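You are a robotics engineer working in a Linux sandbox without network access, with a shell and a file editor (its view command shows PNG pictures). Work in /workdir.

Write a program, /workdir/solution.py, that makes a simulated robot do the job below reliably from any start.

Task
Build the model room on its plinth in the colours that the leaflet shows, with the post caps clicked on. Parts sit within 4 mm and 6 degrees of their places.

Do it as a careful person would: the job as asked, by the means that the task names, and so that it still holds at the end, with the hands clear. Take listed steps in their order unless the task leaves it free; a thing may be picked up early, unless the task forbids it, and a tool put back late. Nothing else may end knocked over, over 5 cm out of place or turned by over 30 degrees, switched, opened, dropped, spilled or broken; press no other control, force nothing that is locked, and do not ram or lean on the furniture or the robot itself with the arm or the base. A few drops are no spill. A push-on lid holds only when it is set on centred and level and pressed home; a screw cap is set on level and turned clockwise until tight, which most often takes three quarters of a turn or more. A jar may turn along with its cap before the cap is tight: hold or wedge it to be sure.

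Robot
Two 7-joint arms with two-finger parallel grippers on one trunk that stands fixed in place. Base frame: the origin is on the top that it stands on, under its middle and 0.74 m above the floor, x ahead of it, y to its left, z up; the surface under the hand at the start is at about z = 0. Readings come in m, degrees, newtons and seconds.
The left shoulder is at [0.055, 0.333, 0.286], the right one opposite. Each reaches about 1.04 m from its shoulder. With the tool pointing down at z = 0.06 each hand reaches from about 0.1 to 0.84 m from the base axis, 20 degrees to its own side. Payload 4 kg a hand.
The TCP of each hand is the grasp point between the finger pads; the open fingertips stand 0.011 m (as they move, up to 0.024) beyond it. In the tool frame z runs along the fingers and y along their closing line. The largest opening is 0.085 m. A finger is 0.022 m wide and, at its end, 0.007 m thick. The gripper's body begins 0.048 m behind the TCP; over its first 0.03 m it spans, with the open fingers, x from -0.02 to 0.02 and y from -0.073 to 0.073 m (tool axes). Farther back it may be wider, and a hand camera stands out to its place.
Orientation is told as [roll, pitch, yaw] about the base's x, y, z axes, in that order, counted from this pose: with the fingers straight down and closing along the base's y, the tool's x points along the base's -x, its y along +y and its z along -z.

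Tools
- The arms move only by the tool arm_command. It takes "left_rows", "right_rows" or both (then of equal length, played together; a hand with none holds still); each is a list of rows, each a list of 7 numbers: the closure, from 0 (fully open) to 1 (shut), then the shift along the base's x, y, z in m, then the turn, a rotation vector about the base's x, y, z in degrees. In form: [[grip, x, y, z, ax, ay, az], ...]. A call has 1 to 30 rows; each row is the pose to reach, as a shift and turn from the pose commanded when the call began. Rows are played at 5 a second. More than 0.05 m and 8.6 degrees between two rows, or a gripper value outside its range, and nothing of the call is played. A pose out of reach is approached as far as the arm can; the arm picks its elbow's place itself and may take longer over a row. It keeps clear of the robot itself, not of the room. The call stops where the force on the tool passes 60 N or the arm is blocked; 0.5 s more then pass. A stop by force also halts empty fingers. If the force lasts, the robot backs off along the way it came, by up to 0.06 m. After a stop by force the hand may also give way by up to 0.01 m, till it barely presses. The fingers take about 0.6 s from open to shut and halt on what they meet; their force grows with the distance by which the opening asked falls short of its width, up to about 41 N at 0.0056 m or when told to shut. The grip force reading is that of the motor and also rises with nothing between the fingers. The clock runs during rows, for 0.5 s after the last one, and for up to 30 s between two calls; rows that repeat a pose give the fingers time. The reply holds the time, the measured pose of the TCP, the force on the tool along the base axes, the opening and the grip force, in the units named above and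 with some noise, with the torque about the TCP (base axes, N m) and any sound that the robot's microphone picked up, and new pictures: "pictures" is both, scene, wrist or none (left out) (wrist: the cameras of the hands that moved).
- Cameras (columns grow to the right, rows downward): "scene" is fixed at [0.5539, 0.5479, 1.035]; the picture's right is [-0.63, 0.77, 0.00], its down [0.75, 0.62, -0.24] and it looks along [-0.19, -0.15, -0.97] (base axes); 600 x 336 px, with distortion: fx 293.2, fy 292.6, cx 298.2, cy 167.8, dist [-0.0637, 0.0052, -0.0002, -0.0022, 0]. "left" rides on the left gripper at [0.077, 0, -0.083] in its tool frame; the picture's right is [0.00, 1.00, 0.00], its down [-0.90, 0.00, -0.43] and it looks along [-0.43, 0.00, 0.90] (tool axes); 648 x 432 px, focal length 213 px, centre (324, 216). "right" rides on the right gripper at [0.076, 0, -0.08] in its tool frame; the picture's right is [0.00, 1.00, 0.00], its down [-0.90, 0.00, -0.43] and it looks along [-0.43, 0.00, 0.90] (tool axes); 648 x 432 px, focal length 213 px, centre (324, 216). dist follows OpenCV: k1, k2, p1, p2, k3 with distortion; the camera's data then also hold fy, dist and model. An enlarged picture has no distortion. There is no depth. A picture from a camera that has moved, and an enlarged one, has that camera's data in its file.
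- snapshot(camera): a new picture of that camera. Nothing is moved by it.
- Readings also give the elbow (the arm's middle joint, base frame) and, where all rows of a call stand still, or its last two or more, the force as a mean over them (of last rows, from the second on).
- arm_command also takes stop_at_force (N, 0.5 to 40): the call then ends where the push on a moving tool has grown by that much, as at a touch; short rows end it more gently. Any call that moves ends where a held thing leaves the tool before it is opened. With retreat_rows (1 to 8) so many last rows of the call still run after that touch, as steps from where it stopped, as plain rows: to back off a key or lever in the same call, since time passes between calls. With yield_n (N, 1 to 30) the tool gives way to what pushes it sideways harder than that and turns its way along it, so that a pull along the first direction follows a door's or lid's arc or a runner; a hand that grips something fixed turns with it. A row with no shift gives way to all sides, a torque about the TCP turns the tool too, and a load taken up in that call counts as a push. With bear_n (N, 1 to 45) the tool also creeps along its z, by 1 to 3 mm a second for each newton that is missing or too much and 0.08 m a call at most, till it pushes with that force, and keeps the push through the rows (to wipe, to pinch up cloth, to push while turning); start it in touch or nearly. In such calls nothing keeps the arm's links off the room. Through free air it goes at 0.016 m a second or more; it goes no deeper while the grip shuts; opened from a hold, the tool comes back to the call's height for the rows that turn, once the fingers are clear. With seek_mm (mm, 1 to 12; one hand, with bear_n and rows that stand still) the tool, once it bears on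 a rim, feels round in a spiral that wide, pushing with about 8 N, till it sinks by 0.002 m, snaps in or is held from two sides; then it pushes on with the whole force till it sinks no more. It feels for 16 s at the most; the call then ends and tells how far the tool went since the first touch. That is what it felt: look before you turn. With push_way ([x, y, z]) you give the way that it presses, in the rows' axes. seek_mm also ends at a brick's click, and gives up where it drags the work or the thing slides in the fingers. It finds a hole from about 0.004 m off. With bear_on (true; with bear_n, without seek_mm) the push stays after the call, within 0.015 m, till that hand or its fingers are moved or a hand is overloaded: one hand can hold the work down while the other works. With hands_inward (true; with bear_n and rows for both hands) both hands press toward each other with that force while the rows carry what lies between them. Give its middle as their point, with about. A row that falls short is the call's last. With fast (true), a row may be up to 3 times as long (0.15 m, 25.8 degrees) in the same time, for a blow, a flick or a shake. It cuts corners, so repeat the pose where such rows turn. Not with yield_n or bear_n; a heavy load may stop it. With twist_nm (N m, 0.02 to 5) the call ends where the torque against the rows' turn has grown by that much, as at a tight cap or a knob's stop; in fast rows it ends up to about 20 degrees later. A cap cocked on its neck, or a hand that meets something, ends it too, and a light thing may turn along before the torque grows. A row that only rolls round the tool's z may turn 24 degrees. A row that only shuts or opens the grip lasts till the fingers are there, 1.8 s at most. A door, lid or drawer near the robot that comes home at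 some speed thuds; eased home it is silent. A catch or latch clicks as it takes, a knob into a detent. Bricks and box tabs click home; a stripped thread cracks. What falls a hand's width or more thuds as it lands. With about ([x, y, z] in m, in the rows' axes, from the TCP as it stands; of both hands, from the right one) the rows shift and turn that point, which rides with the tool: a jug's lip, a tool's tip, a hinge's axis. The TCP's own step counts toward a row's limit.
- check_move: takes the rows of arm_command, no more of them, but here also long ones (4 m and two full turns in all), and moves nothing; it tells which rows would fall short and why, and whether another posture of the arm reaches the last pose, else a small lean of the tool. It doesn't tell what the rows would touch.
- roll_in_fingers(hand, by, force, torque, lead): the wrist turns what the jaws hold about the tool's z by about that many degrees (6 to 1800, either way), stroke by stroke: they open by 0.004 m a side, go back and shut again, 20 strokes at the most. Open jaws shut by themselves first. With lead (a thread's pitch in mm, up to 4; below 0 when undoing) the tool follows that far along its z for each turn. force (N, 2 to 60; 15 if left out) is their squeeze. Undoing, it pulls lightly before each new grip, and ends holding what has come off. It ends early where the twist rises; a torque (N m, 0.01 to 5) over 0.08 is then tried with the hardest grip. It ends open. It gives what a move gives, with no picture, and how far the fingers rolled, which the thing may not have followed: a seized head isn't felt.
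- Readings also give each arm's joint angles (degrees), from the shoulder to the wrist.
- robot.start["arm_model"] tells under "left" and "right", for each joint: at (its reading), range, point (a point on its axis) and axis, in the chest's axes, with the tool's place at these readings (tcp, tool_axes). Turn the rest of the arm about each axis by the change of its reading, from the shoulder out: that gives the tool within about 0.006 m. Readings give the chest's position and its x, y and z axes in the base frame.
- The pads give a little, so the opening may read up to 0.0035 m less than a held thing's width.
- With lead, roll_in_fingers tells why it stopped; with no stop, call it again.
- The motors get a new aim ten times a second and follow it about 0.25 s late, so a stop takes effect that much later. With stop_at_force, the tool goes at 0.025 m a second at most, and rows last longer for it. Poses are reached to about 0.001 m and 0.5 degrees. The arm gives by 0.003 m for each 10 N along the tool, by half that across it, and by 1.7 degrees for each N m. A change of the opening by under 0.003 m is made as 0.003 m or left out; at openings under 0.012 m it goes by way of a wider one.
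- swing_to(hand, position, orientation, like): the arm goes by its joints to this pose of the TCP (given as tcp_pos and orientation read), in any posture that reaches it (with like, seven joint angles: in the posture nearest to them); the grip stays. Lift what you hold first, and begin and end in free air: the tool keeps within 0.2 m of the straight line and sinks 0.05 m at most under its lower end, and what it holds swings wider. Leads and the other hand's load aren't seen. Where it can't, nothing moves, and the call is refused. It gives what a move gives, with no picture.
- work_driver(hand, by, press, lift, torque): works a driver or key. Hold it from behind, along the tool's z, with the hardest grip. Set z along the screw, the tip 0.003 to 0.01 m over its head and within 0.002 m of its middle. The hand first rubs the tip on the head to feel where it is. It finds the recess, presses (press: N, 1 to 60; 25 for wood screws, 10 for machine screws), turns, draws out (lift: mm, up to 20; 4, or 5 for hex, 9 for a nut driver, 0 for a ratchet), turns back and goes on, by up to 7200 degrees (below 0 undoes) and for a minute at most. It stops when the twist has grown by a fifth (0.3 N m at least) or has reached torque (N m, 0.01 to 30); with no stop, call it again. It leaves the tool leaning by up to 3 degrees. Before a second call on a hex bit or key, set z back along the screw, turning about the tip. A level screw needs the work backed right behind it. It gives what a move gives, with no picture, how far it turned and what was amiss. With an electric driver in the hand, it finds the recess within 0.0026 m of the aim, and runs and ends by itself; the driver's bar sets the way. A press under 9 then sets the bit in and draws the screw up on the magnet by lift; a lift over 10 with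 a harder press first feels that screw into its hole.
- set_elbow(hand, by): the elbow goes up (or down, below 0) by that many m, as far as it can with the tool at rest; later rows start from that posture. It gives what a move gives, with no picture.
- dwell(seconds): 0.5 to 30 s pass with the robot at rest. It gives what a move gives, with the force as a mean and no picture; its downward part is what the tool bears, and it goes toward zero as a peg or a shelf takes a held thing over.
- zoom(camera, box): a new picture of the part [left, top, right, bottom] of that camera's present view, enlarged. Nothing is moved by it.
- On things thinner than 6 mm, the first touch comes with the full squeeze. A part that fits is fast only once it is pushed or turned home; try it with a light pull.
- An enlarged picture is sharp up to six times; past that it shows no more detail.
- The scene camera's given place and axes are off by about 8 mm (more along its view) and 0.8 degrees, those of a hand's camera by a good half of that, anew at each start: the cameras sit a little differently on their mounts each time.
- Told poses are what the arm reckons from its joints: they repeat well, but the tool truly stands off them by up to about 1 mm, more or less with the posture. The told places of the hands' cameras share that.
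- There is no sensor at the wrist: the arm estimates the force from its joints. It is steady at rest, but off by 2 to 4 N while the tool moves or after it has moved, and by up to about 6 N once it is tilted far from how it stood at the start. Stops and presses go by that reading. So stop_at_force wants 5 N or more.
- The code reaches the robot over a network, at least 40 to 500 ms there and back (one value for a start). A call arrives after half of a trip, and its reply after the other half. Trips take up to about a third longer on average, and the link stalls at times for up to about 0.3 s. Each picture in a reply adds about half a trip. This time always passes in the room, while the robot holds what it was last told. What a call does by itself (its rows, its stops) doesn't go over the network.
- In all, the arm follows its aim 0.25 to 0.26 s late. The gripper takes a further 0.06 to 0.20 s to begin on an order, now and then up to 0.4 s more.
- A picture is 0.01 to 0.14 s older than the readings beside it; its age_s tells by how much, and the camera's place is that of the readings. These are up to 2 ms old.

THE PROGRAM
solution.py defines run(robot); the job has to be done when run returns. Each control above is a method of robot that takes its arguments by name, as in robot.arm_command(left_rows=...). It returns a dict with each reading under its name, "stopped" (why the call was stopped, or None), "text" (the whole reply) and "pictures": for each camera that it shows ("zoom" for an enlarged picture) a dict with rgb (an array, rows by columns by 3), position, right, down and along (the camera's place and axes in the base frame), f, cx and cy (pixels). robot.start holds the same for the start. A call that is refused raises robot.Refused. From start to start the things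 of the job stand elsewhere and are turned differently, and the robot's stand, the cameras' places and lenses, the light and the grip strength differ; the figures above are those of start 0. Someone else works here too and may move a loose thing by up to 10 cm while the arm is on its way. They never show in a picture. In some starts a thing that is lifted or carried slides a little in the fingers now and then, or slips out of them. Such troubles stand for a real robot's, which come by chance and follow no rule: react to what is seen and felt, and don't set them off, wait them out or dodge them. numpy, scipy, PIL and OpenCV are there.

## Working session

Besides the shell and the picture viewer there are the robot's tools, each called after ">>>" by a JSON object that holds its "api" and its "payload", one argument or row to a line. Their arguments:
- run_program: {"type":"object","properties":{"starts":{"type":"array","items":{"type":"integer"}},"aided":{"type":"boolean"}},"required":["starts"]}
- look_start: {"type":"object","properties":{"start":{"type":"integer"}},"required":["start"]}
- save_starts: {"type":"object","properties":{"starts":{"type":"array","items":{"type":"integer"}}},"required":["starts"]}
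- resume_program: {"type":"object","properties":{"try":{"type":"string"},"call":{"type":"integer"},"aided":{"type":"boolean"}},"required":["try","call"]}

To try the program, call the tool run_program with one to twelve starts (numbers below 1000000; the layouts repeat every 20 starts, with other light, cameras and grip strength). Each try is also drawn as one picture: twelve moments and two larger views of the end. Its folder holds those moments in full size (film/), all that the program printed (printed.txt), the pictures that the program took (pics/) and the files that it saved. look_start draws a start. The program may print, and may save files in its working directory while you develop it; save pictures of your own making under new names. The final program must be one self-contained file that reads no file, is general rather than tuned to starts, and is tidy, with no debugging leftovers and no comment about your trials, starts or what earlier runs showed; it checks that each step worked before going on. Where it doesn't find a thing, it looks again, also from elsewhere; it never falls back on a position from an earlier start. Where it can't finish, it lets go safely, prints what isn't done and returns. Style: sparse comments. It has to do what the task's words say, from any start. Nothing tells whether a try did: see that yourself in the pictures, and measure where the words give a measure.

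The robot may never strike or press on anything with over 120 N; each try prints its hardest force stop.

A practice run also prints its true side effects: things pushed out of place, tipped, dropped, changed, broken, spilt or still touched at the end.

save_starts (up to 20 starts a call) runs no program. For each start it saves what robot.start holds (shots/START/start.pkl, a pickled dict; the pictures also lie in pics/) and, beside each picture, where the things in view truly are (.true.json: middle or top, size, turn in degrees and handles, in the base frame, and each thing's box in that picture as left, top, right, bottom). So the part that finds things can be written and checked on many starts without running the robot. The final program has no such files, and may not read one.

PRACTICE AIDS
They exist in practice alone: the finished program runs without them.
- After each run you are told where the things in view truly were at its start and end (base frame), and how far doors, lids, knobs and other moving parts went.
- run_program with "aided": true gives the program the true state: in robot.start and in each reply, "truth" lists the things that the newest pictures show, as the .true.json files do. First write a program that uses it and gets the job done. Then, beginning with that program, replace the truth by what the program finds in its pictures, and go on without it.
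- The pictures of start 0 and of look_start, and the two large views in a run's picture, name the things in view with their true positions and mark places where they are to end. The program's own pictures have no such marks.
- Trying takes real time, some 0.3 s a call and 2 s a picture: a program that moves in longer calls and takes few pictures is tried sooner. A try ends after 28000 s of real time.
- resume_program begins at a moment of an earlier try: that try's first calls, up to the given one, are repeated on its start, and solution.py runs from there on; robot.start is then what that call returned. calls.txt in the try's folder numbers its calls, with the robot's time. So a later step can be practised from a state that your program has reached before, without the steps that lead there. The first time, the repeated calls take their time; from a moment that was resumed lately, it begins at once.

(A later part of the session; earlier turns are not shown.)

View /workdir/runs/054_start376/film.png

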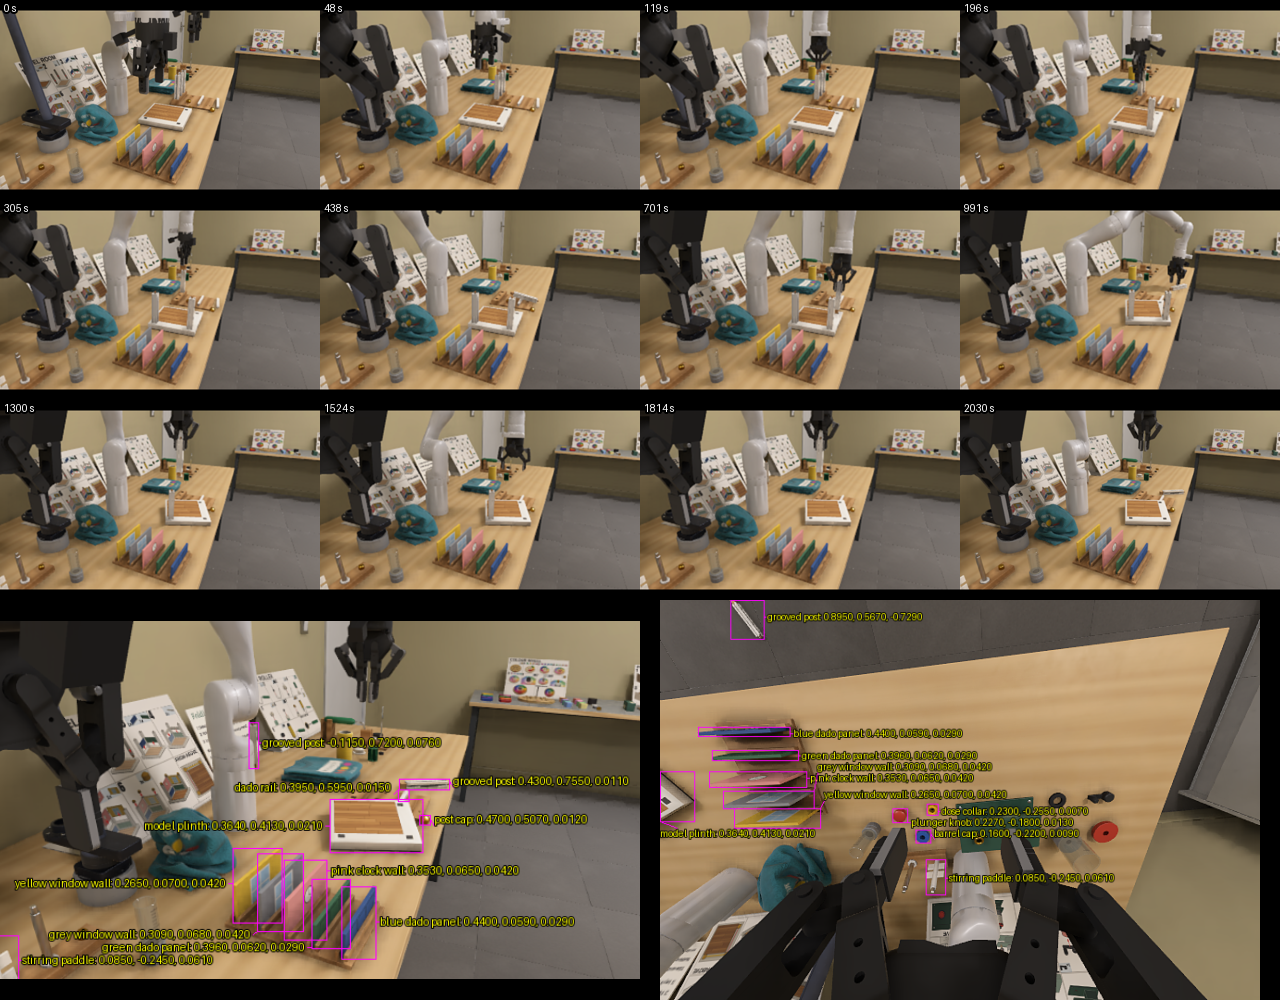

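```bash
cd /workdir && ls dev/src && wc -l dev/src/* && grep -n "def hand_over" -A95 dev/src/p7_build.py
```

```text
p1_geometry.py
p2_parts.py
p3_vision.py
p4_arm.py
p5_plan.py
p6_job.py
p7_build.py
   196 dev/src/p1_geometry.py
   190 dev/src/p2_parts.py
   481 dev/src/p3_vision.py
   274 dev/src/p4_arm.py
   214 dev/src/p5_plan.py
   295 dev/src/p6_job.py
   632 dev/src/p7_build.py
  2282 total
160:    def hand_over(self):
161-        """Passes the part to the helper, which turns it upright."""
162-        arm, helper, shape = self.arm, self.helper, self.held[0]
163-        cost, H, grip = (*self.best_handover(shape, inv(self.held[1]), arm.width), None)[:3]
164-        if cost == np.inf:
165-            raise Askew(f'the {shape.kind} cannot be passed on')
166-        self.travel(H @ inv(grip) @ inv(self.held[1]))
167-        helper.opening = shape.size[1] + 0.03
168-        self.travel(H @ frame(-0.1 * Z), helper)
169-        self.measure_hold([self.look(outline(shape, arm.pose @ self.held[1], 0.014))])
170-        H = arm.pose @ self.held[1] @ grip
171-        helper.reach(H @ frame(-0.04 * Z))
172-        helper.feel(H, 7)
173-        if abs(helper.grip() - shape.size[1] + 1 * MM) > 3 * MM:
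174-            helper.open(WIDE_OPEN / 2 + 0.01)
175-            raise Trouble(f'the other hand did not get the {shape.kind}')
176-        hold = inv(helper.pose) @ arm.pose @ self.held[1]
177-        hold = turned(hold, swing(hold[:3, 1], np.sign(hold[1, 1]) * Y), np.zeros(3))
178-        self.lent, self.held = (shape, shifted(hold, -hold[1, 3] * Y)), None  # the jaws centre it
179-        arm.open(arm.width + 0.014)
180-        arm.reach(shifted(arm.aim, 0.08 * approach(arm.aim)), step=0.02)
181-
182-    def take_back(self, target):
183-        helper, (shape, hold) = self.helper, self.lent
184-        helper.reach(self.meeting())
185-        self.other_hand = helper.front() + helper.rigid.at(helper.pose)
186-        thing = Thing(shape, helper.pose @ hold)
187-        plan = self.plan_grip(thing, lambda grip: self.best_setting(shape, target, grip.tool, grip.width)[0])
188-        if not plan:
189-            raise Trouble(f'the {shape.kind} cannot be taken back')
190-        self.pick(thing, *plan[1:], leeway((4, 2, 6), (1, 4, 2)) if shape is not POST else leeway((4, 2, 6), (1, 4, 1)))
191-        helper.open(helper.width + 0.02)
192-
193-    def withdraw_helper(self):
194-        helper = self.helper
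195-        self.lent, self.other_hand = None, Boxes()
196-        if helper.aim[2, 2] > -0.5:
197-            helper.open(helper.width + 0.02)
198-            helper.move(helper.aim @ frame(-0.09 * Z), step=0.02)
199-        self.park(helper)
200-
201-    def best_rest(self, tool, width):
202-        """Cost and tool pose for setting a cap down on the plinth's floor: nearly upright, or else squarely on its side."""
203-        room, options = self.room().around(self.plinth[:3, 3]), []
204-        cap, fingers = apply(inv(tool), CAP.skin), self.arm.skin(width)[0]
205-        for yaw, pitch, spot in itertools.product(range(0, 360, 30), range(-66, 67, 4), (0.015, 0.04)):
206-            R = tool_down(yaw, pitch)
207-            tilt = angle(R @ tool[2, :3], Z)
208-            if tilt < 32 or 85 < tilt < 91:
209-                place = apply(self.plinth, np.array([spot, -spot, DECK])) - R @ inv(tool)[:3, 3] * (1, 1, 0)
210-                height = max(0.5 * MM - (cap @ R[2]).min(), 2 * MM - (fingers @ R[2]).min())
211-                options.append(((tilt / 20) ** 2 if tilt < 32 else 9, frame(place + height * Z, R)))
212-        best = np.inf, None
213-        for cost, T in sorted(options, key=lambda option: option[0]):
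214-            if cost < best[0]:
215-                best = cheapest([best, (cost + room.strain(self.arm, T, width + 8 * MM), T)])
216-        return best
217-
218-    def set_down(self):
219-        arm = self.arm
220-        cost, T = self.best_rest(inv(self.held[1]), arm.width)
221-        if cost == np.inf:
222-            raise Askew('the cap cannot be set down')
223-        self.travel(shifted(T, 0.02 * Z))
224-        arm.feel(T, 7)
225-        self.lost = (arm.pose @ self.held[1])[:3, 3]
226-        self.let_go()
227-
228-    def measure_hold(self, views, height=None):
229-        """Finds how the part sits in the fingers now; it may have slid, rolled or swivelled. A touch tells its height."""
230-        shape, tool = self.held[0], self.arm.pose
231-        pose, closing = tool @ self.grasped, np.abs(self.grasped[1, :3]) > 0.7
232-        if height is not None:
233-            pose[2, 3] = height
234-        upright, pads = np.abs(pose[2, :3]) > 0.7, self.arm.tip() - 0.011 * tool[:3, 2]
235-        slack = 0.7 if shape.kind in GROOVED else 1.5
236-        spread = leeway(np.where(closing, 1, np.where(upright, 2 * slack if height is None else 0.3, slack)), np.where(closing, 4, 0.4))
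237-        rolls, doubt = ((0, -4, 4), 25) if shape is CAP else ((0,), 6)
238-        fits, depth = [], (apply(pose, shape.skin) - self.arm.tip())[:, 2].max() / MM
239-        for slides, swivels, enough in (((0, 4, 8, 13), (0, -5, 5, -12, 12), 0.65),
240-                                        ((0, 8, 16), (0, -10, 10, -22, 22, -32, 32, -44, 44), 0.42),
241-                                        (np.arange(depth, 16, -5), (0, -5, 5, -12, 12), 0.65)):
242-            for slid, swivel, rolled in itertools.product(slides if height is None else (0,), swivels, rolls):
243-                start = turned(shifted(pose, (rolled * np.cross(Z, tool[:3, 1]) - slid * Z) * MM), turn(tool[:3, 1], swivel), pads)
244-                fits.append(Fit(shape, start, views, spread, self.structure() + self.other_hand, (4,) + FINE,
245-                                pivot=apply(inv(start), pads)))
246-            fit = max(fits, key=lambda fit: fit.match - np.dot(gap(fit.pose, pose), (doubt, 0.004)))
247-            if fit.match > (0.8 if shape.kind in PANELS else enough):
248-                self.held = shape, inv(tool) @ fit.pose
249-                return fit
250-        raise Askew(f'the {shape.kind} has shifted too far in the fingers')
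251-
252-    def measure_pegs(self, names, views, held=Boxes()):
253-        """Finds the tops of the posts, which may lean in their sockets."""
254-        for name in names:
255-            guess = self.plinth @ frame(self.tops[name])
```

```bash
cd /workdir; cat dev/mkresume.py; cat dev/stress.py; cat dev/build.py
```

```text
# mkresume.py RUN CALL [last step index] : solution.py = debug build that goes on from that moment (hands must be empty)
import sys,pickle,subprocess,numpy as np
run,call=sys.argv[1],int(sys.argv[2]); last=int(sys.argv[3]) if len(sys.argv)>3 else 12
m=[m for m in pickle.load(open(f'/workdir/runs/{run}/meta.pkl','rb')) if m['n']>call][0]
L=lambda a:f'np.array({np.array(a).tolist()})'
open('/workdir/dev/resume.py','w').write(f'''
def _run(robot):
    robot.start['pictures'] = {{s: robot.snapshot(camera=s)['pictures'][s] for s in ('left', 'right')}}
    job = Builder(robot)
    if {m['side']=='right'}: job.arm, job.helper = job.helper, job.arm
    job.arm.camera.error, job.arm.camera.balance = {L(m['error'])}, {L(m['balance'])}.astype(np.float32)
    job.plinth = job.station = {L(m['plinth'])}
    job.built = {{n: (s, T) for n, s, T in STEPS if n in {m['built']}}}
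    job.arm.opening = job.arm.width
    job.sweep()
    for step in STEPS[:{last}]:
        if step[0] not in job.built and not job.persist(step[0], functools.partial(job.do, *step), 12):
            break
    job.persist('hands', job.leave, 3)
''')
subprocess.run(['python3','/workdir/dev/build.py','debug','resume'])
_rng = np.random.default_rng()
_D = dict(left=None, step=None, count=0)
_take_up, _play, _do = Builder.take_up, Arm.play, Builder.do
def _marked_do(self, name, *a):
    if name != _D['step']:
        _D['step'], _D['want'] = name, _rng.random() < 0.25
    return _do(self, name, *a)
Builder.do = _marked_do
_pick2 = Builder.pick
def _marked_pick(self, *a):
    _pick2(self, *a)
    if _D.get('want') and not self.lent:
        _D['want'], _D['left'] = False, (int(_rng.integers(2, 4)) if _rng.random() < 0.35 else int(_rng.integers(4, 26)))
Builder.pick = _marked_pick
def _dropping_play(self, poses, **options):
    if _D['left'] is None or not self.holding or options:
        return _play(self, poses, **options)
    if len(poses) < _D['left'] and (len(poses) < 5 or _D['left'] < 4):
        _D['left'] -= len(poses)
        return _play(self, poses)
    k = min(_D['left'], len(poses)); _D['left'] = None
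    if k > 3: _play(self, poses[:k - 3])
    last = poses[max(0, k - 3):k]; rows = self.rows(last); begun = self.aim
    rows[-1][0] = 1 - (self.width + 0.006) / WIDE_OPEN
    self.track(self.link.call('arm_command', **{f'{self.side}_rows': rows}, pictures='none'), begun, last, False)
    _say('STRESS drop at', _v(self.pose[:3, 3], d=0))
    self.holding, self.opening = False, self.width
    raise Dropped('the part slipped out of the fingers')
Arm.play = _dropping_play
_take_back = Builder.take_back
def _spoilt_take_back(self, target):
    if _D['count'] < 1 and _rng.random() < 0.5:
        _D['count'] += 1
        _say('STRESS askew in take_back')
        raise Askew('forced')
    return _take_back(self, target)
Builder.take_back = _spoilt_take_back
import sys,glob
src=''.join(open(f).read() for f in sorted(glob.glob('/workdir/dev/src/p*.py')))
open('/workdir/dev/lib.py','w').write(src)
for a in sys.argv[1:]: src+='\n\n'+open(f'/workdir/dev/{a}.py').read()
open('/workdir/solution.py','w').write(src)
compile(src,'solution.py','exec'); print(len(src.split('\n')),'lines')
```

```bash
cd /workdir && cat dev/src/p7_build.py | sed -n 1,160p
```

```text
# ---------------------------------------------------------------- building

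ASIDES = [frame(np.array([x, y, 0]) * MM) for x, y in ((0, 0), (0, 0), (0, 0.6), (0, -0.6), (0.8, 0), (-0.8, 0))]


def posts_of(target):
    """The names of the posts that a part at this place of the plinth goes between or onto."""
    return [name for name, shape, T in STEPS if shape is POST and np.linalg.norm((T - target)[:2, 3]) < 0.08]


def anyhow(grip):
    """The cost of what comes after a grip that only has to get a part into the open."""
    return 0.0


def entry_height(shape, target):
    """How far over its seat a part first meets what it goes into."""
    if shape is POST:
        return TENON
    return POST_TOP + (shape is CAP) * PEG.size[2] + shape.size[2] / 2 - target[2, 3]


Thing = collections.namedtuple('Thing', 'shape pose')


class Builder(Bench):
    def __init__(self, robot):
        super().__init__(robot)
        self.shunned, self.nudged = [], []
        self.station = self.grasped = self.lost = self.lent = self.released = None
        self.tops = {name: np.r_[T[:2, 3], POST_TOP] for name, shape, T in STEPS if shape is POST}

    def seat(self, shape, target):
        """Where a part ends and where it enters, with the posts standing as they were seen."""
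        seat = self.plinth @ target
        entry = shifted(seat, entry_height(shape, target) * Z)
        if shape is not POST:
            tops = [apply(self.plinth, self.tops[name]) for name in posts_of(target)]
            entry[:2, 3] = np.mean(tops, 0)[:2]
            if shape is CAP:
                seat[:2, 3] = entry[:2, 3]
            else:
                entry[:3, :3] = turn(Z, (heading(tops[1] - tops[0]) - heading(seat[:3, 0]) + 90) % 180 - 90) @ seat[:3, :3]
        return seat, entry

    def best_setting(self, shape, target, tool, width):
        """Cost, flip and height of release for putting a part in its place with the tool at this pose on it."""
        seat = self.seat(shape, target)[0]
        room, best = self.room().around(seat[:3, 3]), (np.inf, None, 0)
        for flip in shape.flips[::2 if shape is CAP else 1]:
            T = seat @ flip @ tool
            if T[2, 2] < -0.6 and abs(T[2, 1]) < 0.2:
                for early in (0, 0.008, 0.016, 0.024, 0.034) if shape.size[0] > 0.1 else (0,):
                    if early / 0.02 < best[0]:
                        cost = room.strain(self.arm, shifted(T, early * Z), width + 8 * MM, rises=(0, 0.015, 0.04, 0.07))
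                        best = min(best, (cost + early / 0.02, flip, early), key=lambda option: option[0])
        return best

    def rank(self, fit):
        """Low for a part that is best taken next: well seen, and in the model's way."""
        return np.interp(apart(fit.pose, self.plinth[:3, 3]), (0.1, 0.14, 0.38, 0.6), (-1, 0, 0, 0.8)) - fit.quality

    def locate(self, shape):
        """A loose part of this shape, freshly seen from close by; one that got lost on the way comes first."""
        for again in range(4):
            tried, fits = [], sorted(self.loose + self.leads, key=self.rank)
            known = [fit for fit in fits if fit.shape is shape or (fit.shape.colour == shape.colour and fit.quality < 0.7)]
            if again and shape.kind in PANELS:
                known += [fit for fit in fits if fit.shape.kind in PANELS and fit.quality > 0.55]
            for place in [self.lost] * (self.lost is not None) + [fit.pose[:3, 3] for fit in known]:
                if len(tried) < 4 and all(np.linalg.norm((place - p)[:2]) > 0.06 for p in tried):
                    tried.append(place)
                    self.inspect(place, LOOKOUT + 0.07 * (again % 2))
                    self.lost = None
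                    near = [thing for thing in self.loose
                            if thing.shape is shape and thing.quality > 0.65 and apart(thing.pose, place) < 0.08]
                    if near:
                        return max(near, key=lambda thing: thing.quality - 3 * apart(thing.pose, place))
            if not any(thing.shape is shape and thing.quality > 0.65 for thing in self.loose) or again:
                self.sweep()
        raise Trouble(f'no {shape.colour} {shape.kind} was found')

    def drag(self, T, shift, force):
        """Presses with the shut fingers at this pose and slides what lies under them."""
        arm = self.arm
        arm.opening = 0.0
        self.travel(shifted(T, 0.018 * Z), gently=True)
        if arm.touch(shifted(T, -0.008 * Z)):
            arm.move(arm.aim, shifted(arm.aim, shift), step=0.005, bear_n=force, push_way=[0, 0, -1])
        arm.move(shifted(arm.aim, 0.04 * Z), step=0.01)

    def pull_plinth(self):
        """Slides the plinth outward where it stands too near the arm to be worked on."""
        clutter = self.clutter()
        for _ in range(4):
            self.station = self.plinth
            shift, room = choose_shift(self.arm, self.plinth, clutter, self.loose), self.room()
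            if np.linalg.norm(shift) < 0.016:
                return
            spots = [self.plinth[:3, 3] + DECK * Z + ahead * unit(shift) for ahead in (0.075, 0.06, 0.04)]
            cost, T = cheapest((cost + 0.3 * i, T) for i, spot in enumerate(spots) for cost, T in [choose_touch(self.arm, room, spot)])
            if cost == np.inf:
                raise Trouble('the plinth is out of reach')
            self.drag(T, shift, 20)
            self.plinth = shifted(self.plinth, shift)
            self.find_plinth()

    def plinth_strayed(self):
        return gap(self.plinth, self.station)[0] > 0.015

    def pick(self, thing, pose, grip, opening, spread=None):
        """Closes the fingers on a part, after a last look at it."""
        arm, shape = self.arm, thing.shape
        T = pose @ grip.tool
        way = approach(T)
        overlap = (apply(pose, shape.skin) @ way).max() - (apply(T, arm.skin(opening)[0]) @ way).min()
        rise = overlap + 0.012
        arm.opening = opening
        self.shunned.append(T)
        self.travel(shifted(T, rise * way), gently=apply(pose, shape.skin)[:, 2].min() < 5 * MM)
        view = self.look(outline(shape, pose, 0.012))
        if spread is None:
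            upright = np.abs(pose[2, :3]) > 0.7
            spread = leeway(np.where(upright, 0.5, 4), np.where(upright & (shape is not CAP), 3, 0.3))
        fit = Fit(shape, pose, [view], spread, self.screens(thing) + self.stands + PLINTH.boxes.at(self.plinth), (6, 4) + FINE)
        if fit.count > 15 and (fit.quality < 0.4 or gap(fit.pose, pose)[0] > 2 * spread[:3].max()):
            raise Trouble(f'the {shape.kind} is not where it was')
        T = fit.pose @ grip.tool
        arm.reach(shifted(T, rise * way))
        if arm.touch(T) and gap(arm.pose, T)[0] > np.clip(overlap - 4 * MM, 2 * MM, 8 * MM):
            arm.move(shifted(arm.aim, rise * way))
            raise Trouble(f'the fingers met something beside the {shape.kind}')
        if abs(arm.grip() - grip.width + 1 * MM) > 3 * MM:
            arm.open(opening)
            arm.move(shifted(arm.aim, rise * way))
            raise Trouble(f'the fingers did not close on the {shape.kind}')
        self.shunned, self.nudged, self.prop = [], [], Boxes()
        self.grasped = inv(arm.pose) @ fit.pose
        self.held = shape, self.grasped

    def meeting(self, roll=0):
        """The helper's pose when a part changes hands: level, and pointing at the working arm's side."""
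        side = np.sign(self.arm.shoulder[1])
        return frame((self.arm.shoulder[0] + 0.32, 0.1 * side, 0.28), turn(Y, roll) @ axes(-side * X, side * Y))

    def best_handover(self, shape, tool, width):
        """Cost, helper's pose and helper's grip for passing on a part that is held with the tool at this pose on it."""
        options, width_there = [], shape.size[1] + 0.03
        for roll in range(-135, 136, 45):
            H = self.meeting(roll)
            hand = Room((finger_boxes(width_there) + palm_boxes(width_there) + self.helper.rigid).at(H))
            for grip in helper_grips(shape) if self.helper.ease(H) > 5 else ():
                T = H @ inv(grip) @ tool
                if T[2, 2] < -0.6:
                    options.append((hand.strain(self.arm, T, width + 0.016), H, grip))
        return cheapest(options)

    def hand_over(self):
```

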